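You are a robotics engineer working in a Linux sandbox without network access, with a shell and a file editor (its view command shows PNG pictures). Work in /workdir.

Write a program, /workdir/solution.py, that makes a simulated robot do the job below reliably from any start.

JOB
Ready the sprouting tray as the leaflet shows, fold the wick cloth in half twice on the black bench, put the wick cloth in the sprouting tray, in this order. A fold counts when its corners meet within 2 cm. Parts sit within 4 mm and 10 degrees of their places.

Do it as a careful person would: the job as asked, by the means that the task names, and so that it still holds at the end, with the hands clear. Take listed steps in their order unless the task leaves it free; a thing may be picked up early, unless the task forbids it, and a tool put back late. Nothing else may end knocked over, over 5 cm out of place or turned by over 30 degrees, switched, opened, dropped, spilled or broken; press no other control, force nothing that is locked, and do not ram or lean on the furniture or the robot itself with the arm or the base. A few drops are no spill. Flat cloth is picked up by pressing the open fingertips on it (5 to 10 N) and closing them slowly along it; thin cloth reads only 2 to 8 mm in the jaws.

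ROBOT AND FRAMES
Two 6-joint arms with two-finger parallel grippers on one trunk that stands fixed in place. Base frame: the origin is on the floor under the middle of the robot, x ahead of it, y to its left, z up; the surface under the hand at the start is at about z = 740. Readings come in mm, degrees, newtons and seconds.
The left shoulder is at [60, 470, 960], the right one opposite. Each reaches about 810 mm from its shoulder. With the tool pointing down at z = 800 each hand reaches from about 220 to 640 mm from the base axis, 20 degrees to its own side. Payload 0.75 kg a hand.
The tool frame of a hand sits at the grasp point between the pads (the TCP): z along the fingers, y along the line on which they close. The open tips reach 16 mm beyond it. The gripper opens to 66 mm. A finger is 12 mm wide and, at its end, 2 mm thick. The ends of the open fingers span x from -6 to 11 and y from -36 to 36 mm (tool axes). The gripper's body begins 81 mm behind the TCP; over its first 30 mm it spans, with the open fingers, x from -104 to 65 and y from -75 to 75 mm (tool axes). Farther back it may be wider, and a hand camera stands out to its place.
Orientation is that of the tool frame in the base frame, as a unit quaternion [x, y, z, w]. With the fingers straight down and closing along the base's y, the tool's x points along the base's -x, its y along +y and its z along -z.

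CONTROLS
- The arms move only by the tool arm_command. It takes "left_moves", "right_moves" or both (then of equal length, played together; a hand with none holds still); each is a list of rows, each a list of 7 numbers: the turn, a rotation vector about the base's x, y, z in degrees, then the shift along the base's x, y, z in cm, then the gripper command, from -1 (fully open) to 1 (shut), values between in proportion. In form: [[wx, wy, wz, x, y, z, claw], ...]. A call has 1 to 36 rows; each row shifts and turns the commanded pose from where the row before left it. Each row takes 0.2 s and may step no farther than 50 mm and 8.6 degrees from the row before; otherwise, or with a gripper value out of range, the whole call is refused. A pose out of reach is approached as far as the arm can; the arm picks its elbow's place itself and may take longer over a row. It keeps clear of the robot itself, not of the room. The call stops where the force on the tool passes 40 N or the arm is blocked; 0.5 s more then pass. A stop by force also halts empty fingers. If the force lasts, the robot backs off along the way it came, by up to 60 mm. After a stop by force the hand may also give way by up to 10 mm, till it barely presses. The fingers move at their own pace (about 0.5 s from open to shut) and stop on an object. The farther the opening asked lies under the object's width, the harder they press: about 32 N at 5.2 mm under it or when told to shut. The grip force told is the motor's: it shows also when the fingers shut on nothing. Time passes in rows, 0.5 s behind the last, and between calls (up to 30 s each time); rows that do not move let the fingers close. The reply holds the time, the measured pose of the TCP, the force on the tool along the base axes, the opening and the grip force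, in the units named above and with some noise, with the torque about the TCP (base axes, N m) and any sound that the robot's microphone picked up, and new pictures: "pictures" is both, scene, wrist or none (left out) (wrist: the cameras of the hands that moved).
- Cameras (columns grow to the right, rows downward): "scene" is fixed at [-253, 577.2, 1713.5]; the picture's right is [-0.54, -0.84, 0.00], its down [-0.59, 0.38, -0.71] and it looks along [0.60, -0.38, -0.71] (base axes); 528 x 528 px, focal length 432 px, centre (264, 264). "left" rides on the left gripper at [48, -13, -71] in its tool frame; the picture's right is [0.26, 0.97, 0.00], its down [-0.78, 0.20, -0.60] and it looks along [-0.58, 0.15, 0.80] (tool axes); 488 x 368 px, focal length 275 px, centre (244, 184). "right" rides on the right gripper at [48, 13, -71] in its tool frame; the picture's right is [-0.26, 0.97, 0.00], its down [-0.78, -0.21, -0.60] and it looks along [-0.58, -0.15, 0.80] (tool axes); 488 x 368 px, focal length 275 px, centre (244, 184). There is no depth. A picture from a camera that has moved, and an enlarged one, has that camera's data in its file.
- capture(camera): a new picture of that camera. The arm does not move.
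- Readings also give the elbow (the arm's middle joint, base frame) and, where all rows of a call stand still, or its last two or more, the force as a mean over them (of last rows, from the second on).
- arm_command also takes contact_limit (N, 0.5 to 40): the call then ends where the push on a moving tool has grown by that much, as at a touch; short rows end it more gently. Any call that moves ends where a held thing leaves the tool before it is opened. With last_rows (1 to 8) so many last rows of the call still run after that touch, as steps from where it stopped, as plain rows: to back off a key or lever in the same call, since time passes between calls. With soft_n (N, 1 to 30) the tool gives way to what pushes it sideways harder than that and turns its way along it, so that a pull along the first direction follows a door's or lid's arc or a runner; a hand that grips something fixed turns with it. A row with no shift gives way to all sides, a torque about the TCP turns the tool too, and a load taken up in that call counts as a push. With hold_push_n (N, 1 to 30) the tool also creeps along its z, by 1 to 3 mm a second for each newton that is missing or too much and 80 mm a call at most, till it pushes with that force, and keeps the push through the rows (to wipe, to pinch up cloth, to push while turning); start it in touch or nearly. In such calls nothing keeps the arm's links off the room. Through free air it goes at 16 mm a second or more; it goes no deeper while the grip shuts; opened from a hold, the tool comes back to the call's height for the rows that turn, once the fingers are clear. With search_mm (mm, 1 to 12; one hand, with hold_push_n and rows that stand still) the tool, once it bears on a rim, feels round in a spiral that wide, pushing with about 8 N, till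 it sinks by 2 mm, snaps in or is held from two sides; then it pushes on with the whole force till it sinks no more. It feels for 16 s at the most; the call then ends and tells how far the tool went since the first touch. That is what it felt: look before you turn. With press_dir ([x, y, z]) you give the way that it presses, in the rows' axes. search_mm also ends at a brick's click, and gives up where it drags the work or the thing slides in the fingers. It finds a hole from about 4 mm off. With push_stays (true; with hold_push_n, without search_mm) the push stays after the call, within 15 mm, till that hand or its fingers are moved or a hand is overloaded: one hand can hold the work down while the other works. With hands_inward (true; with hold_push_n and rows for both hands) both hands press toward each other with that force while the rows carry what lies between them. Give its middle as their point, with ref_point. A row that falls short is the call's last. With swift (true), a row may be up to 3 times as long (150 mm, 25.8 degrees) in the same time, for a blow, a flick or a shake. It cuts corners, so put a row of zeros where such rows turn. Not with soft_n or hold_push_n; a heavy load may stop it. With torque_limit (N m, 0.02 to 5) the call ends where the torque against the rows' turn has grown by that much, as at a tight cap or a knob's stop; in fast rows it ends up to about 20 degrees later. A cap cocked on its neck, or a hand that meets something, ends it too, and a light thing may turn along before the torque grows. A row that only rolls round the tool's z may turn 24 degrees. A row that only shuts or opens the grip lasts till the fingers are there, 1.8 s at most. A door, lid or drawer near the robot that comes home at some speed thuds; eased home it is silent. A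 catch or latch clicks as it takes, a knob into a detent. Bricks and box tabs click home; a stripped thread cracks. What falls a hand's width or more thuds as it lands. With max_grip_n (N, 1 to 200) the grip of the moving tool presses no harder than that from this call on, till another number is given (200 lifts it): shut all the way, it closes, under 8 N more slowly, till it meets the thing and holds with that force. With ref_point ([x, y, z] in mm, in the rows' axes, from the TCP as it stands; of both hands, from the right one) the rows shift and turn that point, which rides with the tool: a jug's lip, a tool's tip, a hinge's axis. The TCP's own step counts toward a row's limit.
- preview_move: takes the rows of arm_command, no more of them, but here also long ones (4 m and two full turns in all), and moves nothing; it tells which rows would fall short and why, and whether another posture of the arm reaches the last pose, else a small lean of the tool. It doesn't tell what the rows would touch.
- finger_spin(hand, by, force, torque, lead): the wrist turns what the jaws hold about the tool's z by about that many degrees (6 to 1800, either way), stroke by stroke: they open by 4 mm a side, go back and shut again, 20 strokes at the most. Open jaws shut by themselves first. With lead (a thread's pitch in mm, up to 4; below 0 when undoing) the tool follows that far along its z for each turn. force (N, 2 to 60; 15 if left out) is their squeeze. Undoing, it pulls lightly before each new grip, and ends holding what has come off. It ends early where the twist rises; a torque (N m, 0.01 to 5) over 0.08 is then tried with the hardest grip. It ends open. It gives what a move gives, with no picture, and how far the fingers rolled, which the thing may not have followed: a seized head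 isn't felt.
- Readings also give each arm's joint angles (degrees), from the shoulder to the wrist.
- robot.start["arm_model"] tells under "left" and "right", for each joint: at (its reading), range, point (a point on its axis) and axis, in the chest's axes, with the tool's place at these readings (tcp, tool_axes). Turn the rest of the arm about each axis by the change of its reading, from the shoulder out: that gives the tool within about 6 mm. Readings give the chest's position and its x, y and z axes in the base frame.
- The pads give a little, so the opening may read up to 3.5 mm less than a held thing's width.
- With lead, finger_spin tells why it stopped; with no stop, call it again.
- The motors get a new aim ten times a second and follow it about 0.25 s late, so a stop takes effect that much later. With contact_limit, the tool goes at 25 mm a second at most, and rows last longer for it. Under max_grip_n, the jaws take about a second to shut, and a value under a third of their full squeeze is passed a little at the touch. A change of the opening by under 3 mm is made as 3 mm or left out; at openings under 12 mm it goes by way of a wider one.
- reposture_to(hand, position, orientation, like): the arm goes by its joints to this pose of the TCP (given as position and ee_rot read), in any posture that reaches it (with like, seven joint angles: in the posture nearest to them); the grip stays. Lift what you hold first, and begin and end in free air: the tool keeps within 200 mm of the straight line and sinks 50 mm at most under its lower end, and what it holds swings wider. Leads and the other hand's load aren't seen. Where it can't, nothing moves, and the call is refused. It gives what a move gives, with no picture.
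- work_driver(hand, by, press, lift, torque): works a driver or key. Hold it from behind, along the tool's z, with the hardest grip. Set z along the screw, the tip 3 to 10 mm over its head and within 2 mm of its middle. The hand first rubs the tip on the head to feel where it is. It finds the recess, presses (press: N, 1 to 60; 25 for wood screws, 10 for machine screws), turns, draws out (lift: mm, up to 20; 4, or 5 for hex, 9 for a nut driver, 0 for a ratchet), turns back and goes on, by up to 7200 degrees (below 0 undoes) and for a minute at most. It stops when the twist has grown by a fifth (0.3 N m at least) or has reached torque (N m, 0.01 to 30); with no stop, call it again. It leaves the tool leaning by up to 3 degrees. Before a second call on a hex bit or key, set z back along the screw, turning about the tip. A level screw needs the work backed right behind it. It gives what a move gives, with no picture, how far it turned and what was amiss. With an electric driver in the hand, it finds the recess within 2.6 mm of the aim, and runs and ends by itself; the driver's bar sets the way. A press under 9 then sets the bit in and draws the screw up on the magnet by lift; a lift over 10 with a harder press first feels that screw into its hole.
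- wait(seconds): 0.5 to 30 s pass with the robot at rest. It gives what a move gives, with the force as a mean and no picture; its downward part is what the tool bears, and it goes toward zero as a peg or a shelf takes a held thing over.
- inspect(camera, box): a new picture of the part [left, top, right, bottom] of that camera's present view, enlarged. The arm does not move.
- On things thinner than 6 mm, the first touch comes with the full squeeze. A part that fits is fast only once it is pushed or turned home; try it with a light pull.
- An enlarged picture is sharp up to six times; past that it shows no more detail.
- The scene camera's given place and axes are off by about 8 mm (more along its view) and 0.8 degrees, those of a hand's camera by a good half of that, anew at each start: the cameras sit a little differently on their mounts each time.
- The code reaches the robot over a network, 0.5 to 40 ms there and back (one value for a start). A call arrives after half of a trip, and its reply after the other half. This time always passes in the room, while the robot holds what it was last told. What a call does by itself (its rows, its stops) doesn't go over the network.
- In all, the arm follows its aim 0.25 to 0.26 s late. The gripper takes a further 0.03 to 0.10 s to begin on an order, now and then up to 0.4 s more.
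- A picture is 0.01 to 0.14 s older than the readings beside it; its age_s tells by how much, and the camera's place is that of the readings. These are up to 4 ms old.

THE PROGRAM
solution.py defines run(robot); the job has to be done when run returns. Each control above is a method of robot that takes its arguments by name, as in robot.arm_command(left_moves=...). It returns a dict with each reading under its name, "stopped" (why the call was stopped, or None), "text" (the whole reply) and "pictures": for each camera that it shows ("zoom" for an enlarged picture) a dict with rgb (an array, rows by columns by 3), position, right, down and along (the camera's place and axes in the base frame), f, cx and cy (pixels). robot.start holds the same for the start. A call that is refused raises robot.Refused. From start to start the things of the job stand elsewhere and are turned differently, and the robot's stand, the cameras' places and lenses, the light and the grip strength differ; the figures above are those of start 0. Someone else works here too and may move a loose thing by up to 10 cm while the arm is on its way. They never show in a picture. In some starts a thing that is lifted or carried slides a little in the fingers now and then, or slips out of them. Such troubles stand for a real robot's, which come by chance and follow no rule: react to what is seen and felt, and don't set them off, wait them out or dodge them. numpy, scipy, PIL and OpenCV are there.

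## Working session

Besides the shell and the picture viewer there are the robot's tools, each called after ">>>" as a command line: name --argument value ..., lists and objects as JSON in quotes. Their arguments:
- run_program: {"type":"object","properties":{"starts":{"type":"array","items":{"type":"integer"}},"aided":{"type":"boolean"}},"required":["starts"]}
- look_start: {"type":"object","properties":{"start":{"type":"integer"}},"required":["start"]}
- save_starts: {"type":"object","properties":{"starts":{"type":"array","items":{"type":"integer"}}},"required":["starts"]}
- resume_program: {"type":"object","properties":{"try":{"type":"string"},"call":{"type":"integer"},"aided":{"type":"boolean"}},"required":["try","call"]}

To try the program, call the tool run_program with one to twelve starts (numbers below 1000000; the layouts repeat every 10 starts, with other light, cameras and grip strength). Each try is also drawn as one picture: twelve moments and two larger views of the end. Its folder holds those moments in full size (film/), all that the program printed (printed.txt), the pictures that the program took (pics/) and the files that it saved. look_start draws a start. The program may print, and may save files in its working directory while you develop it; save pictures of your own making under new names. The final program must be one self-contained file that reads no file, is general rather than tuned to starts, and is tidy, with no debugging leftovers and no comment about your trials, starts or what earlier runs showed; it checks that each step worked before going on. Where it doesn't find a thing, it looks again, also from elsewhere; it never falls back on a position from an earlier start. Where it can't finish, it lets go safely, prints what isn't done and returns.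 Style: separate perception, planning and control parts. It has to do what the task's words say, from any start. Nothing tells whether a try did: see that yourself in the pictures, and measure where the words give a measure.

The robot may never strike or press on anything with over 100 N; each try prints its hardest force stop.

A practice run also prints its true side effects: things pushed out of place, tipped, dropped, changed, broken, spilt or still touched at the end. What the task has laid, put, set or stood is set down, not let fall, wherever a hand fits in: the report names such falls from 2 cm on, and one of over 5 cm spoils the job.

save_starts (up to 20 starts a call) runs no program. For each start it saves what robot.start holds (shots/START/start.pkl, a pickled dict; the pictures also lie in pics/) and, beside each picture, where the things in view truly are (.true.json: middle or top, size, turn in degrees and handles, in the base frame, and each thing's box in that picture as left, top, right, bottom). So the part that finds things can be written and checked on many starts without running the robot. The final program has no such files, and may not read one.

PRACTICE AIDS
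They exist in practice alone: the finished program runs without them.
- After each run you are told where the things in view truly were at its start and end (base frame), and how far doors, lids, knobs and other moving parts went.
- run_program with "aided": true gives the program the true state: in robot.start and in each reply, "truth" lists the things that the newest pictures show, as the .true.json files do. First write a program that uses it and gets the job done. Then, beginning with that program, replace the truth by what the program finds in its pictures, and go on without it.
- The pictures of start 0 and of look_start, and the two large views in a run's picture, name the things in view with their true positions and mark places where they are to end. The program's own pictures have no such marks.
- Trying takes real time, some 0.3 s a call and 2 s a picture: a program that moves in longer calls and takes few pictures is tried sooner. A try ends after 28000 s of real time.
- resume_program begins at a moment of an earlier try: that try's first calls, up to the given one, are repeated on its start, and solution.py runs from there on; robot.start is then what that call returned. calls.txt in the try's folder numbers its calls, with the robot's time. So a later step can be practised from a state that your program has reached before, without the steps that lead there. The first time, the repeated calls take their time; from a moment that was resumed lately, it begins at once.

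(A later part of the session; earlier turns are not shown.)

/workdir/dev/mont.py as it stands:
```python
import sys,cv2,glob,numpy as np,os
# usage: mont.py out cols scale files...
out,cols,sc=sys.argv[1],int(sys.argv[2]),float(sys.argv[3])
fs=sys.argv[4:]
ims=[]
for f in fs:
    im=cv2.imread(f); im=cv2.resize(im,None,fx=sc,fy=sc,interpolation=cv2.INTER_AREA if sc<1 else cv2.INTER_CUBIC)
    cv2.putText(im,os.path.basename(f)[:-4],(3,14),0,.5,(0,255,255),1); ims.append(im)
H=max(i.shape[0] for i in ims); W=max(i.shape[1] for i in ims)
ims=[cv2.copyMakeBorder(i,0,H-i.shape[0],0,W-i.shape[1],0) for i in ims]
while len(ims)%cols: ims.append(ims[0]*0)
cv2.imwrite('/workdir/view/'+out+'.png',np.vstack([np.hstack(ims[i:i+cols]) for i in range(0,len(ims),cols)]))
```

```bash
cd /workdir && cat src/50_control.py src/60_plan.py
```

```text
# ============================================================================
# Control: moving the hands
# ============================================================================

PLAY = np.array([0.27, 0.72, 0.38, 0.15, 0.18, 0.1])     # a joint's lag behind its command, by friction
STIFFNESS = np.array([0.75, 4.0, 3.5, 0.18, 0.65, 0.18])  # N m per degree
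FAST, STEADY, SLOW = 38.0, 18.0, 6.0                      # mm per row
SHUT = 0.0
OUT_OF_REACH = "out of reach"


def span(a, b):
    """How far apart two poses are, with a degree counting as 5.5 mm."""
    step = difference(b, a)
    return max(np.linalg.norm(step[:3]), 5.5 * np.linalg.norm(step[3:]), 1e-3)


def spaced(routes, speed):
    """Poses, one for each row, along routes that are travelled together with a gentle start and stop."""
    legs = np.max([[span(a, b) for a, b in zip(route, route[1:])] for route in routes], 0)
    marks = np.r_[0.0, np.cumsum(legs)]
    count = int(np.ceil(marks[-1] / speed)) + (marks[-1] > 0.6 * speed) + (marks[-1] > 3 * speed)
    pace = np.minimum(np.minimum(np.arange(count) + 0.7, count - 0.5 - np.arange(count)) / 2.0, 1.0)
    rows = [[] for _ in routes]
    for done in np.cumsum(pace) / pace.sum() * marks[-1]:
        leg = min(np.searchsorted(marks, done) - 1, len(legs) - 1)
        for route, poses in zip(routes, rows):
            poses.append(nudged(route[leg], difference(route[leg + 1], route[leg]) * (done - marks[leg]) / legs[leg]))
    return rows


class Hand:
    """One arm with its gripper and camera. All its poses are true ones, not readings."""

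    def __init__(self, body, side):
        self.body, self.side = body, side
        self.sign = 1.0 if side == "left" else -1.0
        self.model = ArmModel(body.robot.start, side)
        self.slack = np.zeros(6)      # where in the friction's play each joint's command lies
        self.sag = np.zeros(6)        # what is added to the commands to bear the load
        self.strain = np.zeros(6)     # how far the commands lie beyond something that the hand presses on
        self.load = 0.0
        self.aperture = FULL_OPENING
        self.read(body.robot.start)

    def read(self, reply):
        rough = np.array(reply[self.side + "_joint angles"], float)[ArmModel.JOINTS]
        joints = self.model.refined(rough, stated_tool(reply, self.side))
        if self.strain.any():
            self.strain = self.strain - (joints - self.joints)
        self.joints = joints
        self.opening = float(reply[self.side + "_width"])
        self.force = np.array(reply[self.side + "_ft_force"], float)

    @property
    def pose(self):
        return self.model.true_pose(self.joints)

    @property
    def tip(self):
        return carry(self.pose, FINGERTIP)

    def commands(self, poses):
        """Joint commands, from the present one on, that overcome friction and load along the poses."""
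        joints, slack = self.joints, self.slack
        commands = [joints + slack + self.sag + self.strain]
        for pose in poses:
            previous, joints = joints, self.model.reading_for(pose, joints)
            slack = np.clip(slack + 8.0 * (joints - previous), -PLAY, PLAY)
            lever = np.degrees(self.model.forward(joints, True)[1][2]) / 1000.0
            self.sag = self.load * lever / STIFFNESS
            commands.append(joints + slack + self.sag)
        self.slack = slack
        return commands

    def can_follow(self, *poses):
        """Whether the robot would go through the poses, which it does not where it would come too near itself."""
        joints = [self.joints]
        for pose in poses:
            joints.append(self.model.reading_for(pose, joints[-1]))
        aims = [self.model.forward(each) for each in joints]
        rows = [self.body.row(difference(b, a), self.aperture) for a, b in zip(aims, aims[1:])]
        return "fall short" not in self.body.robot.preview_move(**{self.side + "_moves": rows})["text"]

    def picture(self, data):
        picture = Picture(data, self.pose @ self.model.mount)
        picture.tool, picture.joints = self.pose, self.joints
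        picture.hide_fingers(self.opening)
        return picture

    def look(self, window=None):
        """A new picture; with a window (left, top, right, bottom) an enlarged one."""
        if window is None:
            return self.picture(self.body.call("capture", camera=self.side)["pictures"][self.side])
        box = [int(edge) for edge in window]
        return self.picture(self.body.call("inspect", camera=self.side, box=box)["pictures"]["zoom"])

    def move(self, *poses, speed=FAST, **options):
        return self.body.move({self: poses}, speed, **options)

    def shift(self, vector, speed=STEADY, **options):
        return self.move(shifted(self.pose, vector), speed=speed, **options)

    def set_opening(self, opening, rows=1):
        self.body.set_openings({self: opening}, rows)

    def settle(self, pose, point=FINGERTIP, level=1.8, height=2.5):
        """Bring a point that rides with the tool to where it is in the pose; the wrist does the last of it."""
        goal = carry(pose, point)
        for attempt in range(6):
            now = self.pose
            miss = goal - carry(now, point)
            askew = np.linalg.norm(difference(pose, now)[3:])
            lenience = 1.0 + 0.15 * attempt
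            if abs(miss[2]) > height * lenience or np.linalg.norm(miss[:2]) > 4.0 or askew > 2.0 * lenience:
                stopped = self.move(pose, speed=STEADY)
            elif np.linalg.norm(miss[:2]) > level * lenience:
                wrist = now[:3, 3] - self.model.hand_length * now[:3, 2]
                lever = carry(now, point) - wrist
                step = np.r_[miss[:2], -(miss[:2] @ lever[:2]) / lever[2]]
                turn = np.degrees(np.cross(lever, step)) / (lever @ lever)
                stopped = self.move(turned(now, turn, wrist), speed=STEADY)
            else:
                return True
            if stopped:
                break
        return False


class Body:
    """Both hands, and the calls to the robot."""

    def __init__(self, robot):
        self.robot = robot
        self.hands = {side: Hand(self, side) for side in ("left", "right")}

    def call(self, control, **arguments):
        reply = getattr(self.robot, control)(**arguments)
        for hand in self.hands.values():
            if hand.side + "_position" in reply:
                hand.read(reply)
        return reply

    def move(self, routes, speed=FAST, **options):
        """Move hands together through their poses, passing over rows that lie just out of reach.

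        Returns why the move was stopped, or None.
        """
        tracks = dict(zip(routes, spaced([[hand.pose, *poses] for hand, poses in routes.items()], speed)))
        for _ in range(4):
            stopped = self.follow(tracks, **options)
            if stopped != OUT_OF_REACH:
                break
            gaps = sum(np.array([span(hand.pose, pose) for pose in poses]) for hand, poses in tracks.items())
            if gaps[-1] < 25.0:
                return None
            tracks = {hand: poses[min(gaps.argmin() + 2, len(poses) - 1):] for hand, poses in tracks.items()}
        return stopped

    def follow(self, tracks, pressing=False, opening=None, **options):
        """Move hands together through poses that lie a row apart, in free air or pressing on something.

        If an opening is given, the fingers go to it on the way.
        """
        before = {hand: (hand.joints, hand.slack) for hand in tracks}
        steps, goals = {}, {}
        for hand, poses in tracks.items():
            commands = hand.commands(poses)
            goals[hand] = commands[-1] - hand.slack - hand.sag
            aims = [hand.model.forward(joints) for joints in commands]
            steps[hand] = np.array([difference(b, a) for a, b in zip(aims, aims[1:])])
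        pieces = np.max([np.maximum(np.linalg.norm(s[:, :3], axis=1) / 49.0, np.linalg.norm(s[:, 3:], axis=1) / 8.4)
                         for s in steps.values()], 0).astype(int) + 1
        rows = {}
        for hand, some in steps.items():
            widths = np.linspace(hand.aperture, hand.aperture if opening is None else opening, pieces.sum() + 1)
            rows[hand] = list(map(self.row, np.repeat(some / pieces[:, None], pieces, 0), widths[1:]))
            hand.aperture = widths[-1]
        stopped = self.send(rows, **options)
        for hand, (joints, slack) in before.items():
            moved = hand.joints - joints
            short = np.zeros(6) if stopped else goals[hand] - hand.joints
            hand.strain = short * pressing
            stuck = (np.abs(moved) < 0.08) & (not pressing)
            hand.slack = np.where(stuck, np.clip(hand.slack + short, -0.85 * PLAY, 0.85 * PLAY), hand.slack)
        return stopped

    def set_openings(self, openings, count=1):
        rows = {hand: [self.row(np.zeros(6), width) for width in np.linspace(hand.aperture, opening, count + 1)[1:]]
                for hand, opening in openings.items()}
        for hand, opening in openings.items():
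            hand.aperture = opening
        self.send(rows)
        if any(opening == SHUT and hand.opening > 60 for hand, opening in openings.items()):
            self.call("wait", seconds=0.5)

    def pinch(self, hands, push):
        """Press the open fingertips on what is under them and close them slowly along it."""
        for _ in range(3):
            for hand in hands:
                hand.load = -push
            self.follow({hand: [hand.pose] * 2 for hand in hands}, pressing=True)
            count = max(int((max(hand.opening for hand in hands) - 14.0) / 7.0) + 1, 1)
            rows = {}
            for hand in hands:
                widths = np.linspace(hand.opening, min(hand.opening, 14.0), count + 1)[1:]
                rows[hand] = [self.row(np.zeros(6), width) for width in (*widths, SHUT)]
            stopped = self.send(rows)
            for hand in hands:
                hand.load, hand.aperture = 0.0, max(hand.opening, 12.0) if stopped else SHUT
            if not stopped:
                return

    def send(self, rows, **options):
        for first in range(0, len(next(iter(rows.values()))), 36):
            moves = {hand.side + "_moves": some[first:first + 36] for hand, some in rows.items()}
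            reply = self.call("arm_command", **moves, **options)
            stopped = reply["stopped"] or (OUT_OF_REACH if OUT_OF_REACH in reply["text"] else None)
            if stopped:
                for hand in rows:
                    hand.slack, hand.sag, hand.strain = np.zeros((3, 6))
                return stopped
        return None

    @staticmethod
    def row(step, opening):
        claw = np.clip(1.0 - 2.0 * opening / FULL_OPENING, -1.0, 1.0)
        return [float(value) for value in (*step[3:], *(step[:3] / 10.0), claw)]


# ============================================================================
# Planning: poses for looking, gripping and travelling
# ============================================================================

TRAVEL_Z = 930.0        # the fingertips clear everything but the leaflet at this height


class OutOfReach(Trouble):
    """A thing stands where the hand cannot get at it."""


def bearing(hand, point):
    return azimuth_of(np.asarray(point) - hand.model.shoulder)


def aimed(point, azimuth, tilt, offset=FINGERTIP):
    """The tool pose that puts a point of the tool frame on a point of the room."""
    return tool_pose(point, azimuth, tilt) @ frame(None, -np.asarray(offset, float))


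def easy_tilt(hand, places, least, most, offset=FINGERTIP):
    """The least tilt with which the hand reaches each (point, azimuth) with a well bent elbow."""
    for tilt in np.arange(least, most + 0.1):
        spare = min(hand.model.spare_reach(aimed(point, azimuth, tilt, offset)) for point, azimuth in places)
        if spare > 60.0:
            break
    if spare < 5.0:
        raise OutOfReach(f"the {hand.side} hand cannot reach {np.round(places[0][0])}")
    return tilt


def view_pose(hand, point, azimuth, tilt, offset):
    """A pose from which the camera sees the point at the given place of the tool frame."""
    for _ in range(12):
        pose = aimed(point, azimuth, tilt, offset)
        if hand.model.spare_reach(pose) > 10.0:
            break
        tilt, offset = min(tilt + 3.0, 40.0), np.add(offset, [-4.0, 0.0, 4.0])
    return pose


def within_reach(hand, pose):
    """The pose, drawn toward the shoulder as far as is needed."""
    missing = 8.0 - hand.model.spare_reach(pose)
    return shifted(pose, -heading(bearing(hand, pose[:3, 3])) * 1.1 * max(missing, 0.0))


def leaned(pose, vector):
    return turned(pose, vector, carry(pose, FINGERTIP))


def eased(hand, pose, toward, spare=15.0):
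    """The pose, with the wrist swung about the fingertips toward a direction as far as is needed to reach it."""
    for angle in range(60):
        trial = leaned(pose, np.cross(UP, unit(toward)) * angle)
        if hand.model.spare_reach(trial) > spare:
            break
    return trial


def raised(hand, pose, z):
    """The pose with the fingertips at least that high."""
    return within_reach(hand, shifted(pose, UP * max(0.0, z - carry(pose, FINGERTIP)[2])))


def backed(pose, distance):
    return pose @ frame(None, [0.0, 0.0, -distance])


def twist(pose, about):
    """The azimuth of the pose once it is set upright, within half a turn of a given one."""
    x, _, z = pose[:3, :3].T
    return about + wrap(azimuth_of(z * x[2] / (z[2] - 1.0) - x) - about)


def over(hand, pose, z=TRAVEL_Z):
    """A route to the pose that crosses the bench at that height, and turns the wrist the way that it can go."""
    start, end = raised(hand, hand.pose, z), raised(hand, pose, z)
    middle = nudged(start, difference(end, start) / 2)
    first, last = twist(start, hand.model.winding(hand.joints)), twist(end, bearing(hand, end[:3, 3]))
    if abs(last - first) > 120.0:
        middle = within_reach(hand, tool_pose(middle[:3, 3], (first + last) / 2, 0.0))
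    return [start, middle, end, pose]


def rest_pose(hand):
    return tool_pose(hand.model.shoulder + [330.0, -70.0 * hand.sign, 40.0], -10.0 * hand.sign, 0.0)
```

```bash
cd /workdir && cat dev/n.sh; R=101_start2 dev/n.sh '== first' | cut -c1-260; ls runs/101_start2 runs/101_start2/pics | tail -60
```

```text
#!/bin/bash
# n.sh [from]: notes of the newest run, condensed
cd /workdir; date; r=${R:-$(ls runs | tail -1)}; echo "--- $r"
sed -n "/${1:-.}/,\$p" runs/$r/notes.txt | sed 's/array//g; s/np.float64//g' | grep -v "== done\|touch\|rack \[" | python3 -c "
import sys,re
for l in sys.stdin:
    m=re.search(r'(locate [a-z ]+|held \(\(|seated \(\()\[([^\]]*)\]',l)
    if m and max(abs(float(v)) for v in m[2].replace(',',' ').split())<3: continue
    if ' down [' in l and '  down' in l and abs(float(l.split('[')[2].split()[0]))<2.5: continue
    print(l.rstrip()[:150])"
cat runs/$r/printed.txt | tail -12
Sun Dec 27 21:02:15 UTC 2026
--- 101_start2
[185 248s] == first
[187 253s] bench edge 270.50
[190 257s] cloth [485.6 -62.1 741.5] 2.00 1.00
[190 257s]   corner [324.3  81.8 741.5] [324.7  87.  741.5]
[190 257s]   corner [627.8  97.7 741.5] [627.  100.  741.5]
[190 257s]   hem [476.1  87.3 741.5]
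[190 257s]   corner [ 333.8 -211.4  741.5] [ 335.2 -210.7  741.5]
[190 257s]   corner [ 637.7 -216.7  741.5] [ 640.  -208.4  741.5]
[190 257s]   hem [ 487.7 -215.4  741.5]
[193 260s] in place 1.00
[195 264s] down [-0.4 -1.9  1.9] [ 0.4 -0.6  0.6]
[197 268s] pinched (([-0.9, -0. , -2.2]), 1.8) (([-0.1,  0.2, -0.8]), 2.0)
[198 274s] moved [ 2.6 -3.   0.5  0.8  0.  -1.4] [ -0.1   3.7 -11.9  -0.9   0.8   1. ]
[199 274s]    TRUE [[551,259,763],[648,-28,748],[663,-28,760],[570,258,778]] top 905 open 0.14 spread 308
[200 278s] moved [ 1.3 -2.1  6.3  0.4 -0.7 -1. ] [-3.2  3.9 -3.7  0.   0.3  1. ]
[201 278s]    TRUE [[521,247,741],[628,-37,741],[626,-42,741],[517,240,742]] top 781 open 0.50 spread 307
[205 286s] pressed [-1.9  0.9 -3.5 -0.1  0.4  0.3] [-4.2  2.8  9.2]
[206 291s] swung [535.9 -99.3 749.9] [299.  -20.3 740.7] [297.9 -29.6 744.5] [-1.6 11.7  9.6]
[207 291s]    TRUE [[243,55,720],[534,35,741],[539,33,741],[242,49,727]] top 762 open 0.49 spread 297
[210 294s]    TRUE [[244,55,718],[534,34,741],[539,33,741],[242,49,726]] top 755 open 0.50 spread 297
[210 294s] == second
[212 301s] folded [392.2 -29.2 741.5] -5.32 1.00
[212 301s]   far end -4.00
[212 301s] by length 24.84
[217 310s]   overhang left [243.3  54.5 741.5] 269.00 [287.   48.  741.5] 25.74
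[218 310s]   overhang right [ 241.7 -108.   741.5] 267.00 [285.  -97.  741.5] 25.30
[219 310s]    text: left hand would fall short: row 1 (row 1: the arm would meet the robot's body; short by 26.0 mm and 1.0 degrees; no clear posture 
[220 310s]    text: left hand would fall short: row 1 (row 1: the arm would meet the robot's body; short by 22.0 mm and 1.0 degrees; no clear posture 
[221 310s]    text: left hand would fall short: row 1 (row 1: the arm would meet the robot's body; short by 16.0 mm and 1.0 degrees; no clear posture 
[222 310s]    text: left hand would fall short: row 1 (row 1: the arm would meet the robot's body; short by 10.0 mm and 1.0 degrees; no clear posture 
[223 310s]   lean 36.00 -8.00
[224 310s]    text: right hand would fall short: row 1 (row 1: the arm would meet the robot's body; short by 16.0 mm and 1.0 degrees; no clear posture
[225 310s]    text: right hand would fall short: row 1 (row 1: the arm would meet the robot's body; short by 10.0 mm and 0.0 degrees; no clear posture
[226 310s]   lean 42.00 -3.00
[229 316s]    TRUE [[245,55,716],[534,34,741],[539,33,741],[241,44,728]] top 755 open 0.50 spread 298
[230 316s] at [-7.1  0.2 -1.2] [-8.  -1.4 -1.1]
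[232 317s]    TRUE [[238,52,723],[534,34,741],[537,34,741],[236,38,738]] top 755 open 0.51 spread 301
[233 317s] half [-8.1  8.3 -1. ] [-8.1 -9.9 -1.1]
[235 319s]    TRUE [[238,52,723],[534,34,741],[537,34,741],[243,32,736]] top 759 open 0.51 spread 300
[236 319s] in [-2.5  3.2 -0.3] [-2.8 -3.3  1.7]
[238 324s]    TRUE [[237,50,723],[534,35,741],[535,35,742],[242,26,741]] top 765 open 0.49 spread 298
[239 324s] closed (([253.3,  25. , 741.3]), 1.5) (([251.7, -76.9, 746. ]), 7.0)
[241 336s] moved [-3.2 -2.6 -6.1  2.6  0.8 -1. ] [-4.8  2.7 -6.9 -2.1  1.3  0.7]
[242 336s]    TRUE [[418,-94,770],[527,40,741],[528,41,742],[477,-4,839]] top 844 open 0.26 spread 174
[242 336s]   corner [542.   20.2 741.5] None
[243 336s]   corner [ 540.4 -124.8  741.5] [ 557.1 -112.1  741.5]
[244 339s] moved [-4.5 -2.4 -7.2  2.6  1.3 -1. ] [-3.   1.4 -4.9 -2.   1.6  0.3]
[245 339s]    TRUE [[458,-82,763],[525,45,741],[526,45,742],[526,-9,757]] top 783 open 0.24 spread 144
[246 339s] landed (([524.6,  -5.7, 755.2]), ([529.5,  -3.8, 763. ])) (([553.7, -78. , 757.6]), ([557.1, -79. , 763. ]))
[248 340s]    TRUE [[455,-76,750],[525,45,741],[526,45,742],[534,-5,758]] top 782 open 0.24 spread 140
[249 340s] opened [526.3  -6.2 756.3] [555.6 -79.3 755.9]
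[251 342s]    TRUE [[464,-74,745],[528,42,741],[528,42,742],[563,1,743]] top 778 open 0.26 spread 132
[252 342s] backed [522.3  19.2 769.8] [ 552.2 -108.4  767. ]
[254 345s] == put
[256 351s] folded [496.6 -53.2 741.5] 11.30 0.86
[257 351s] new green 0.00
[257 351s] laid [-66.6 344.9] 22.50
[259 355s] in place 1.00
[259 355s]   fold [420.5 -80.7 741.5]
[261 358s] down [-0.3 -0.4  0.7]
[263 362s] pinched (([-0.4, -1.7, -1.3]), 2.7)
[264 362s]    TRUE [[460,-89,744],[516,35,741],[515,35,742],[555,-7,744]] top 778 open 0.25 spread 136
[264 362s] held [420.  -82.3 742.2]
[265 368s] moved [-1.1  2.1 -2.9  0.5  2.4  0.1]
[266 368s]    TRUE [[513,-204,801],[435,-145,741],[436,-147,742],[483,-113,745]] top 813 open 0.21 spread 98
[266 368s] gate [ 531.4 -241.4  798.7]
[267 368s]    TRUE [[507,-201,805],[435,-145,741],[436,-148,742],[483,-113,745]] top 813 open 0.21 spread 91
[267 368s] new green 0.00
[268 372s] moved [-0.4  3.3  5.   0.8 -0.2 -0. ]
[272 378s]    TRUE [[434,-298,745],[426,-310,745],[421,-324,746],[472,-297,749]] top 764 open 0.28 spread 58
[272 378s] folded [ 496.8 -398.6  741.5] 70.47 0.81
[273 378s] new green 0.00
[273 378s] laid [0.6 6.1] 81.67
[274 378s] == return
[281 387s] rack gripped 47.70 [-0.6 -0.1 -0.1 -0.2 -0.1 -0.1]
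263_left.json
263_left.png
264_right.json
264_right.png
266_left.json
266_left.png
267_right.json
267_right.png
269_left.json
269_left.png
270_right.json
270_right.png
272_left.json
272_left.png
273_right.json
273_right.png
277_left.json
277_left.png
278_right.json
278_right.png
280_left.json
280_left.png
281_right.json
281_right.png
283_left.json
283_left.png
284_right.json
284_right.png
286_left.json
286_left.png
287_right.json
287_right.png
289_zoom.json
289_zoom.png
292_right.json
292_right.png
293_scene.json
293_scene.png
295_right.json
295_right.png
300_right.json
300_right.png
302_right.json
302_right.png
303_scene.json
303_scene.png
308_right.json
308_right.png
309_scene.json
309_scene.png
310_zoom.json
310_zoom.png
313_left.json
313_left.png
315_left.json
315_left.png
324_left.json
324_left.png
325_zoom.json
325_zoom.png
```

```bash
cd /workdir && ls runs/101_start2/pics | grep png | tr '\n' ' '; python3 dev/mont.py a 3 1.3 runs/101_start2/pics/{213_right,218_left,219_right,230_left,233_left,239_left}.png 2>&1 | tail -2; cat runs/101_start2/calls.txt | sed -n '208,245p' | cut -c1-100
```

```text
000_left.png 000_right.png 000_scene.png 002_left.png 005_right.png 007_left.png 008_right.png 011_left.png 012_right.png 014_left.png 015_right.png 018_left.png 019_right.png 021_left.png 022_right.png 024_zoom.png 026_left.png 029_left.png 041_left.png 045_right.png 046_zoom.png 049_right.png 051_zoom.png 056_zoom.png 059_right.png 061_zoom.png 069_zoom.png 070_zoom.png 073_right.png 075_zoom.png 081_zoom.png 084_right.png 086_zoom.png 098_zoom.png 099_zoom.png 101_right.png 103_zoom.png 108_zoom.png 111_right.png 113_zoom.png 124_zoom.png 125_zoom.png 128_right.png 130_zoom.png 135_zoom.png 137_right.png 139_zoom.png 150_zoom.png 151_zoom.png 154_right.png 156_zoom.png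 162_zoom.png 164_right.png 166_zoom.png 175_zoom.png 184_zoom.png 193_zoom.png 194_zoom.png 197_left.png 200_left.png 202_left.png 213_left.png 214_scene.png 215_zoom.png 217_left.png 219_left.png 220_right.png 222_left.png 223_right.png 230_zoom.png 233_zoom.png 239_zoom.png 243_zoom.png 245_right.png 251_left.png 252_right.png 263_left.png 264_right.png 266_left.png 267_right.png 269_left.png 270_right.png 272_left.png 273_right.png 277_left.png 278_right.png 280_left.png 281_right.png 283_left.png 284_right.png 286_left.png 287_right.png 289_zoom.png 292_right.png 293_scene.png 295_right.png 300_right.png 302_right.png 303_scene.png 308_right.png 309_scene.png 310_zoom.png 313_left.png 315_left.png 324_left.png 325_zoom.png cv2.error: OpenCV(4.12.0) /io/opencv/modules/imgproc/src/resize.cpp:4208: error: (-215:Assertion failed) !ssize.empty() in function 'resize'

208 292.1 s arm_command
209 294.1 s arm_command
210 294.1 s inspect
211 301.2 s arm_command
212 301.3 s capture
213 305.3 s arm_command
214 307.5 s arm_command
215 308.4 s arm_command
216 310.2 s arm_command
217 310.2 s capture
218 310.4 s capture
219 310.6 s preview_move
220 310.7 s preview_move
221 310.7 s preview_move
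222 310.7 s preview_move
223 310.7 s preview_move
224 310.8 s preview_move
225 310.8 s preview_move
226 310.8 s preview_move
227 313.6 s arm_command
228 316.0 s arm_command
229 316.0 s capture
230 316.0 s capture
231 317.4 s arm_command
232 317.4 s capture
233 317.4 s capture
234 318.8 s arm_command
235 318.8 s capture
236 318.9 s capture
237 324.4 s arm_command
238 324.4 s capture
239 324.4 s capture
240 332.6 s arm_command
241 335.9 s arm_command
242 335.9 s capture
243 336.2 s capture
244 338.9 s arm_command
245 338.9 s capture
```

```bash
cd /workdir && python3 dev/mont.py a 3 1.2 runs/101_start2/pics/{245_right,251_left,252_right,263_left,266_left,272_left}.png 2>&1 | tail -2
```

```text
(no output)
```

View /workdir/view/a.png

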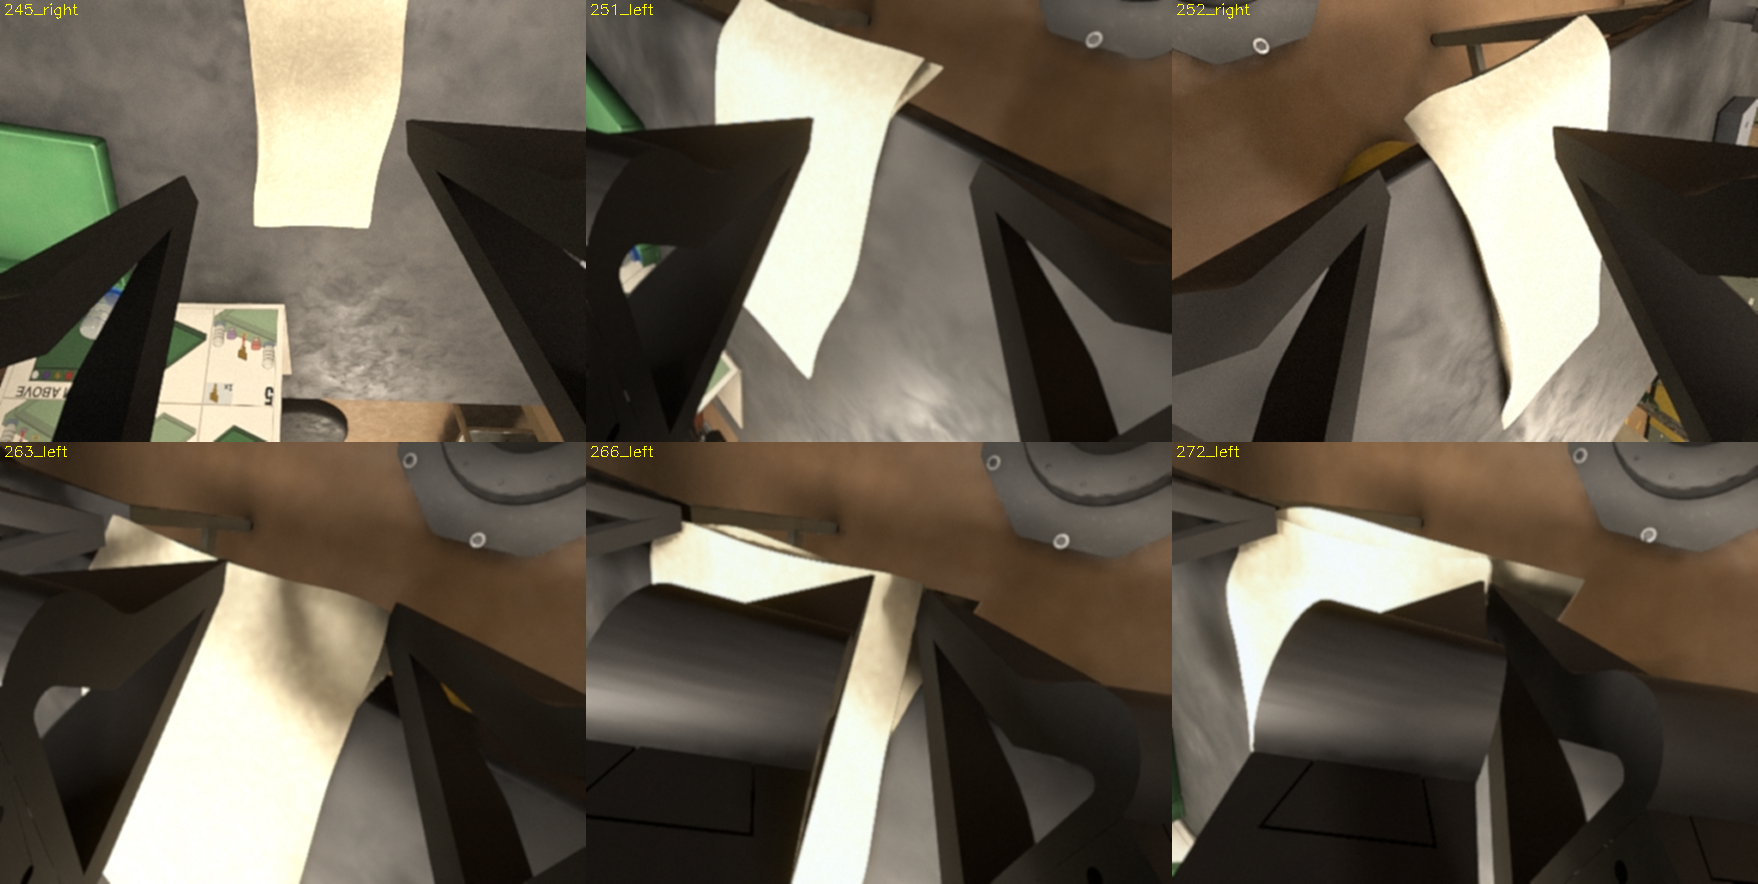

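```bash
cd /workdir && for v in 1 2 3 4 5 6 7 8; do echo "=== v$v"; grep -A1 '^def ' dev/old_80_cloth_v$v.py | grep '"""' | cut -c1-170 | grep -i 'second\|halved\|flap\|quarter' ; done; ls runs | tr '\n' ' '
```

```text
=== v1
    """The hand reaches in from its side of the halved cloth, rolled about its own axis by the spin."""
    """Turn the overhanging end of the halved cloth over onto its other end. Returns the quartered cloth."""
=== v2
    """Turn the overhanging end of the halved cloth over onto its other end. Returns the quartered cloth."""
    """Take the quartered cloth by its four loose corners and draw it over the rim into the basin."""
=== v3
    """Turn the overhanging end of the halved cloth over onto its other end. Returns the quartered cloth."""
    """Take the quartered cloth by its four loose corners, lay it in the tray's basin and see that it lies there."""
=== v4
    """Turn the overhanging end of the halved cloth over onto its other end. Returns the quartered cloth."""
    """Take the quartered cloth by its four loose corners, lay it in the tray's basin and see that it lies there."""
=== v5
    """Carry the held end of the halved cloth over onto its other end and let it go. Returns that end's corners."""
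    """Take the halved cloth's near end at the bench's edge and turn it over. Returns the quartered cloth."""
    """Take the quartered cloth by its four loose corners, lay it in the tray's basin and see that it lies there."""
=== v6
    """Carry the held end of the halved cloth over onto its other end and let it go. Returns that end's corners."""
    """Take the halved cloth's near end at the bench's edge and turn it over. Returns the quartered cloth."""
    """The pose in which a hand pinches the quartered cloth's fold: one fingertip beside it, the other on the layers."""
    """Pinch the quartered cloth by its fold, lay it in the tray's basin and see that it lies there."""
=== v7
    """Slide the halved cloth till its near end overhangs the bench's edge, and take it there by its corners.
    """Carry the held end of the halved cloth over onto its other end and let it go. Returns that end's corners."""
    """Take the halved cloth's near end at the bench's edge and turn it over. Returns the quartered cloth."""
    """The pose in which a hand pinches the quartered cloth's fold: one fingertip beside it, the other on the layers."""
    """Pinch the quartered cloth at the middle of its fold, that deep. Returns whether the hand has it."""
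    """Pinch the quartered cloth by its fold, lay it in the tray's basin and see that it lies there."""
=== v8
    """Slide the halved cloth till its near end overhangs the bench's edge, and take it there by its corners.
    """Carry the held end of the halved cloth over onto its other end and let it go. Returns that end's corners."""
    """Take the halved cloth's near end at the bench's edge and turn it over. Returns the quartered cloth."""
    """The pose in which a hand pinches the quartered cloth's fold: one fingertip beside it, the other on the layers."""
    """Pinch the quartered cloth at the middle of its fold, that deep. Returns whether the hand has it."""
    """Pinch the quartered cloth by its fold, lay it in the tray's basin and see that it lies there."""
002_start1 002_start5 003_start1 004_start0 005_start0 006_start0 007_start0 007_start13 008_start0 009_start0 009_start21 010_start0 011_start2 012_start2 013_start3 014_start3 015_start3 016_start3 017_start3 018_start3 019_start3 020_start3 021_start3 022_start3 023_start3 024_start3 025_start3 026_start3 027_start3 028_start3 029_start3 030_start3 031_start3 032_start3 033_start3 034_start3 035_start3 036_start3 037_start3 038_start3 039_start3 040_start3 041_start3 042_start3 043_start3 044_start3 045_start3 046_start3 047_start3 048_start3 049_start3 050_start3 051_start3 052_start3 053_start3 054_start3 055_start3 056_start3 057_start3 058_start3 059_start3 060_start3 061_start3 062_start17 063_start17 064_start17 065_start17 066_start17 067_start17 068_start17 069_start17 070_start17 071_start17 072_start17 073_start17 074_start17 075_start17 076_start17 077_start17 078_start17 079_start17 080_start17 081_start17 082_start17 083_start17 084_start17 085_start17 086_start17 087_start17 088_start17 089_start17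 090_start17 091_start6 092_start6 093_start8 094_start16 095_start9 096_start0 097_start1 098_start1 099_start1 100_start1 101_start2 
```

```bash
cd /workdir && for r in $(ls runs | sed -n '75,200p'); do if grep -q "closed" runs/$r/notes.txt 2>/dev/null; then echo "=== $r"; grep -B60 "closed" runs/$r/notes.txt | grep "overhang \|by length\|lean \|closed" | tail -6 | sed 's/array//g; s/np.float64//g'| cut -c1-120; grep -B1 -A0 " at \[" runs/$r/notes.txt | grep TRUE | tail -1 | cut -c1-120; grep TRUE runs/$r/notes.txt | tail -1 | cut -c1-130; fi; done
```

```text
=== 073_start17
[52 0s]   lean 42.00 0.00
[55 0s]   lean 42.00 -3.00
[66 114s] closed (([-7.6, 12.7, -0.2]), 1.8) (([-13.8, -14.5,  -1.8]), 1.5)
[58 109s]    TRUE [[546,-20,741],[245,-18,732],[242,-18,732],[541,-16,742]] top 756 open 0.52 spread 304
[78 132s]    TRUE [[549,-19,741],[534,-19,747],[541,-21,742],[545,-16,742]] top 768 open 0.27 spread 15
=== 074_start17
[51 0s]   lean 42.00 3.00
[54 0s]   lean 42.00 -3.00
[64 117s] closed (([-5. , 11.7,  0.7]), 4.4) (([-11.7, -14.9,  -1.3]), 0.0)
[57 109s]    TRUE [[546,-20,741],[245,-18,732],[242,-18,732],[541,-16,742]] top 756 open 0.52 spread 304
[63 117s]    TRUE [[534,-18,741],[243,-2,717],[241,-2,716],[530,-14,742]] top 759 open 0.50 spread 293
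=== 075_start17
[51 0s]   lean 42.00 3.00
[54 0s]   lean 42.00 -3.00
[67 113s] closed (([256.2, 108. , 739.5]), 2.0) (([244.4,  12.3, 740. ]), 2.0)
[57 109s]    TRUE [[546,-20,741],[244,-17,733],[242,-17,733],[541,-16,742]] top 756 open 0.52 spread 304
[66 113s]    TRUE [[540,-21,741],[243,-6,756],[238,-4,755],[533,-19,742]] top 762 open 0.50 spread 302
=== 076_start17
[51 0s]   lean 42.00 3.00
[54 0s]   lean 42.00 -3.00
[67 114s] closed (([260.3, 113.1, 743.7]), 2.0) (([248.7,   7.4, 742.7]), 1.8)
[57 109s]    TRUE [[546,-20,741],[245,-18,732],[242,-18,732],[541,-16,742]] top 756 open 0.52 spread 304
[66 114s]    TRUE [[536,-24,741],[245,-7,754],[240,-7,755],[533,-21,742]] top 758 open 0.50 spread 296
=== 077_start17
[51 0s]   lean 42.00 3.00
[54 0s]   lean 42.00 -3.00
[67 114s] closed (([254.1, 106.5, 735.4]), 1.8) (([240.3,  14.8, 736.4]), 1.3)
[66 114s]    TRUE [[538,-21,741],[250,3,745],[243,0,749],[532,-18,742]] top 761 open 0.48 spread 296
=== 078_start17
[51 0s]   lean 42.00 3.00
[54 0s]   lean 42.00 -3.00
[67 113s] closed (([258. , 108. , 743.9]), 2.0) (([247.7,  11.3, 743.4]), 2.0)
[102 172s]   overhang right [ 244.5 -171.5  741.5] 266.00 [ 284.  -171.5  741.5] 21.48
[103 172s]   lean 42.00 3.00
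[112 182s] closed (([ 261.8, -142.3,  750.9]), 2.4)
[57 109s]    TRUE [[546,-20,741],[245,-18,733],[242,-17,732],[541,-16,742]] top 756 open 0.52 spread 304
[114 188s]    TRUE [[417,-271,792],[420,-287,801],[421,-263,796],[415,-272,789]] top 801 open 0.25 spread 24
=== 079_start17
[51 0s]   lean 42.00 3.00
[54 0s]   lean 42.00 -3.00
[67 118s] closed (([261.7, 112.5, 748.4]), 2.2) (([250.1,  12.2, 745.2]), 2.0)
[57 109s]    TRUE [[546,-20,741],[244,-17,733],[242,-16,733],[541,-16,742]] top 756 open 0.52 spread 304
[82 137s]    TRUE [[533,-20,741],[529,-13,744],[543,-10,741],[526,-17,742]] top 767 open 0.26 spread 18
=== 080_start17
[54 0s]   lean 42.00 -3.00
[67 118s] closed (([261.6, 113.2, 747. ]), 2.2) (([245.6,  11.7, 744.3]), 1.8)
[99 178s]   overhang right [ 269.  -162.7  741.5] 266.50 [ 284.5 -160.3  741.5] -2.49
[107 191s]   overhang right [ 234.5 -171.2  741.5] 266.00 [ 284.  -161.5  741.5] 31.51
[110 191s]   lean 42.00 -3.00
[119 200s] closed (([ 244.8, -141.6,  738. ]), 2.2)
[113 196s]    TRUE [[231,-154,724],[235,-144,735],[242,-167,730],[233,-148,730]] top 772 open 0.27 spread 24
[129 216s]    TRUE [[606,-438,745],[588,-468,754],[610,-451,762],[583,-448,745]] top 772 open 0.24 spread 35
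=== 091_start6
[60 95s]   overhang right [248.8 -22.4 741.5] 268.00 [286.  -13.1 741.5] 19.15
[69 112s]   overhang left [229.3 139.8 741.5] 259.00 [277.  139.8 741.5] 29.66
[70 112s]   overhang right [247.9 -30.5 741.5] 268.00 [286.  -21.2 741.5] 20.08
[74 112s]   lean 42.00 -6.00
[75 112s]   lean 42.00 3.00
[88 121s] closed (([237.6, 128.2, 742.2]), 0.0) (([264.9,   0.9, 745.3]), 0.0)
[79 118s]    TRUE [[524,-14,741],[251,-12,700],[249,-12,712],[527,16,741]] top 755 open 0.47 spread 279
[115 167s]    TRUE [[487,-41,741],[256,-6,669],[253,-1,671],[491,-14,741]] top 755 open 0.42 spread 238
=== 092_start6
[99 161s] by length 32.83
[101 165s]   overhang left [241.6 139.5 741.5] 266.00 [284.  129.1 741.5] 24.42
[102 165s]   overhang right [240.9 -27.4 741.5] 267.00 [285.  -21.6 741.5] 26.13
[106 165s]   lean 42.00 -6.00
[107 165s]   lean 42.00 3.00
[120 179s] closed (([249.4, 111. , 748.8]), 2.2) (([256.3,   2.7, 742.3]), 2.2)
[110 170s]    TRUE [[545,-15,741],[249,-13,732],[247,-13,731],[539,-15,742]] top 755 open 0.51 spread 298
[160 244s]    TRUE [[547,-303,745],[540,-328,755],[547,-298,750],[545,-307,746]] top 777 open 0.27 spread 31
=== 093_start8
[86 142s] by length 28.67
[91 151s]   overhang left [236.   46.1 741.5] 267.00 [285.   41.9 741.5] 31.00
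[92 151s]   overhang right [ 243.7 -108.5  741.5] 266.50 [284.5 -98.6 741.5] 22.82
[96 151s]   lean 42.00 -6.00
[98 151s]   lean 42.00 0.00
[111 160s] closed (([242.7,  19.2, 736.6]), 1.9) (([251.3, -81.1, 742.7]), 1.9)
[101 156s]    TRUE [[236,38,723],[535,39,741],[540,38,741],[240,41,730]] top 756 open 0.52 spread 304
[149 220s]    TRUE [[326,-343,747],[336,-347,745],[336,-346,745],[333,-335,747]] top 780 open 0.26 spread 12
=== 094_start16
[87 141s] by length 20.53
[92 150s]   overhang left [239.3  73.3 741.5] 267.50 [285.5  70.3 741.5] 28.20
[93 150s]   overhang right [243.2 -73.  741.5] 269.50 [287.5 -68.2 741.5] 26.31
[98 150s]   lean 36.00 -8.00
[99 150s]   lean 42.00 3.00
[112 159s] closed (([245.7,  47.6, 739.8]), 1.7) (([255.5, -49.8, 740.9]), 2.1)
[145 221s]    TRUE [[400,-325,747],[418,-331,745],[417,-323,746],[404,-322,747]] top 773 open 0.27 spread 19
=== 095_start9
[85 142s] by length 21.20
[90 151s]   overhang left [238.5  61.1 741.5] 266.00 [284.   59.6 741.5] 27.54
[91 151s]   overhang right [243.1 -81.7 741.5] 266.00 [284.  -76.7 741.5] 22.93
[94 151s]   lean 42.00 -3.00
[95 151s]   lean 42.00 3.00
[108 161s] closed (([247. ,  36.2, 738.1]), 1.8) (([256.4, -58.4, 743.3]), 2.0)
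[143 222s]    TRUE [[370,-364,748],[379,-372,745],[376,-368,745],[377,-358,748]] top 772 open 0.26 spread 14
=== 100_start1
[263 379s] by length 34.28
[268 388s]   overhang left [229.8  28.8 741.5] 259.50 [277.5  25.6 741.5] 29.73
[269 388s]   overhang right [ 244.8 -123.   741.5] 260.50 [ 278.5 -113.1  741.5] 15.68
[272 388s]   lean 42.00 -3.00
[275 388s]   lean 42.00 -3.00
[288 397s] closed (([240. ,   3.5, 737.9]), 8.9) (([247.6, -97. , 746.9]), 2.4)
[278 394s]    TRUE [[238,25,724],[533,37,741],[538,38,742],[238,26,734]] top 756 open 0.51 spread 300
[346 497s]    TRUE [[437,-388,756],[452,-350,745],[452,-349,745],[463,-331,763]] top 772 open 0.28 spread 63
=== 101_start2
[212 301s] by length 24.84
[217 310s]   overhang left [243.3  54.5 741.5] 269.00 [287.   48.  741.5] 25.74
[218 310s]   overhang right [ 241.7 -108.   741.5] 267.00 [285.  -97.  741.5] 25.30
[223 310s]   lean 36.00 -8.00
[226 310s]   lean 42.00 -3.00
[239 324s] closed (([253.3,  25. , 741.3]), 1.5) (([251.7, -76.9, 746. ]), 7.0)
[229 316s]    TRUE [[245,55,716],[534,34,741],[539,33,741],[241,44,728]] top 755 open 0.50 spread 298
[272 378s]    TRUE [[434,-298,745],[426,-310,745],[421,-324,746],[472,-297,749]] top 764 open 0.28 spread 58
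```

```bash
cd /workdir && cat dev/util.py | head -60; for r in 093_start8 094_start16 095_start9 100_start1 092_start6; do echo $r; ls runs/$r/pics | grep 'left.png' | tr '\n' ' '; echo; grep -n "closed\| at \[" runs/$r/notes.txt | cut -c1-30; done
```

```text
import pickle,time,sys; from lib import *
np.set_printoptions(precision=2, suppress=True, linewidth=200)
def models(st):
    M={}
    for h in('left','right'):
        M[h]=ArmModel(st,h); M[h].mount,_=find_camera_mount(st['pictures'][h],stated_tool(st,h),st[h+'_width'])
    return M
def mkpic(m,h,data,o):
    q=m.solve(stated_tool(o,h),np.array(o[h+'_joint angles'])[m.JOINTS]); tool=m.true_pose(q)
    p=Picture(data,tool@m.mount); p.tool=tool; p.joints=q; p.hide_fingers(o[h+'_width']); return p
def hand_pics(run):
    L=pickle.load(open(f'/workdir/runs/{run}/log.pkl','rb')); last={}; out=[]
    for n,k,o in L:
        last.update(o)
        for c,p in o.get('pictures',{}).items():
            h=k.get('camera',c)
            if h!='scene': out.append((h,p,dict(last)))
    return L[0][2],out
def draw(p,solids,sc=2,hide=True):
    im=cv2.resize(p.rgb,None,fx=sc,fy=sc,interpolation=cv2.INTER_CUBIC)
    if hide:
        cs,_=cv2.findContours(p.hidden,cv2.RETR_LIST,cv2.CHAIN_APPROX_SIMPLE); cv2.drawContours(im,[(c*sc).astype(np.int32) for c in cs],-1,(255,0,255),1)
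    if solids:
        P,D,C=visible_edges(p,solids); uv,n=image_normals(p,P,D); off,f=find_edges(p,uv,n,C,2.)
        for u,o,ff in zip(uv,off,f): cv2.circle(im,tuple(int(x*16) for x in u*sc-.5),20,(0,255,255) if ff and abs(o)<1 else (255,0,0),-1,cv2.LINE_AA,4)
    return im
def show(ims,cols,name='a'):
    ims=list(ims)
    H=max(i.shape[0] for i in ims); W=max(i.shape[1] for i in ims)
    ims=[cv2.copyMakeBorder(i,0,H-i.shape[0],0,W-i.shape[1],0) for i in ims]
    while len(ims)%cols: ims.append(ims[0]*0)
    cv2.imwrite(f'/workdir/view/{name}.png',np.vstack([np.hstack(ims[i:i+cols]) for i in range(0,len(ims),cols)])[:,:,::-1])
def calls(run):
    L=pickle.load(open(f'/workdir/runs/{run}/log.pkl','rb')); last={}; out=[]
    for n,k,o in L:
        last.update(o); out.append((n,k,dict(last),o.get('pictures',{})))
    return out
def ck_models(run,name='survey'):
    first,base,saved=pickle.load(open(f'/workdir/runs/{run}/ck_{name}.pkl','rb')); M={}
    for h in('left','right'):
        M[h]=ArmModel(first,h); d=saved['body']['hands'][h]['model']; M[h].errors=d['errors']; M[h].mount=d['mount']
    return M,saved
def pic_at(C,M,i):
    n,k,o,ps=C[i]; h=k['camera']; return mkpic(M[h],h,list(ps.values())[0],o)
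093_start8
000_left.png 002_left.png 007_left.png 011_left.png 014_left.png 018_left.png 021_left.png 026_left.png 028_left.png 043_left.png 052_left.png 055_left.png 070_left.png 073_left.png 076_left.png 079_left.png 112_left.png 122_left.png 125_left.png 128_left.png 132_left.png 137_left.png 140_left.png 143_left.png 146_left.png 149_left.png 
66:[102 156s] at [-10.7   1.  
72:[111 160s] closed (array([2
094_start16
000_left.png 002_left.png 007_left.png 011_left.png 014_left.png 018_left.png 022_left.png 027_left.png 029_left.png 040_left.png 050_left.png 053_left.png 055_left.png 068_left.png 071_left.png 074_left.png 077_left.png 081_left.png 114_left.png 124_left.png 127_left.png 131_left.png 134_left.png 139_left.png 142_left.png 145_left.png 149_left.png 
67:[103 155s] at [-9.3  1.3 -1
73:[112 159s] closed (array([2
095_start9
000_left.png 002_left.png 007_left.png 011_left.png 014_left.png 018_left.png 021_left.png 026_left.png 028_left.png 041_left.png 050_left.png 053_left.png 055_left.png 068_left.png 071_left.png 074_left.png 078_left.png 111_left.png 119_left.png 122_left.png 126_left.png 129_left.png 134_left.png 137_left.png 140_left.png 144_left.png 
64:[99 157s] at [-8.8  0.1 -2.
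70:[108 161s] closed (array([2
100_start1
278_left.png 295_left.png 311_left.png 322_left.png 325_left.png 328_left.png 331_left.png 335_left.png 338_left.png 342_left.png 345_left.png 396_left.png 398_left.png 407_left.png 
38:[279 394s] at [-5.4  2.  -1
44:[288 397s] closed (array([2
092_start6
000_left.png 002_left.png 007_left.png 011_left.png 014_left.png 018_left.png 021_left.png 026_left.png 028_left.png 040_left.png 049_left.png 052_left.png 054_left.png 069_left.png 072_left.png 075_left.png 078_left.png 082_left.png 122_left.png 132_left.png 135_left.png 138_left.png 142_left.png 148_left.png 151_left.png 153_left.png 156_left.png 159_left.png 
72:[111 170s] at [-13.    4.  
78:[120 179s] closed (array([2
```

```bash
cd /workdir && R=runs; python3 dev/mont.py a 5 0.8 $R/093_start8/pics/{112,122,125,128,132}_left.png $R/094_start16/pics/{114,124,127,131,134}_left.png $R/095_start9/pics/{111,119,122,126,129}_left.png $R/100_start1/pics/{311,322,325,328,331}_left.png $R/101_start2/pics/{251,263,266,269,272}_left.png
```

```text
(no output)
```

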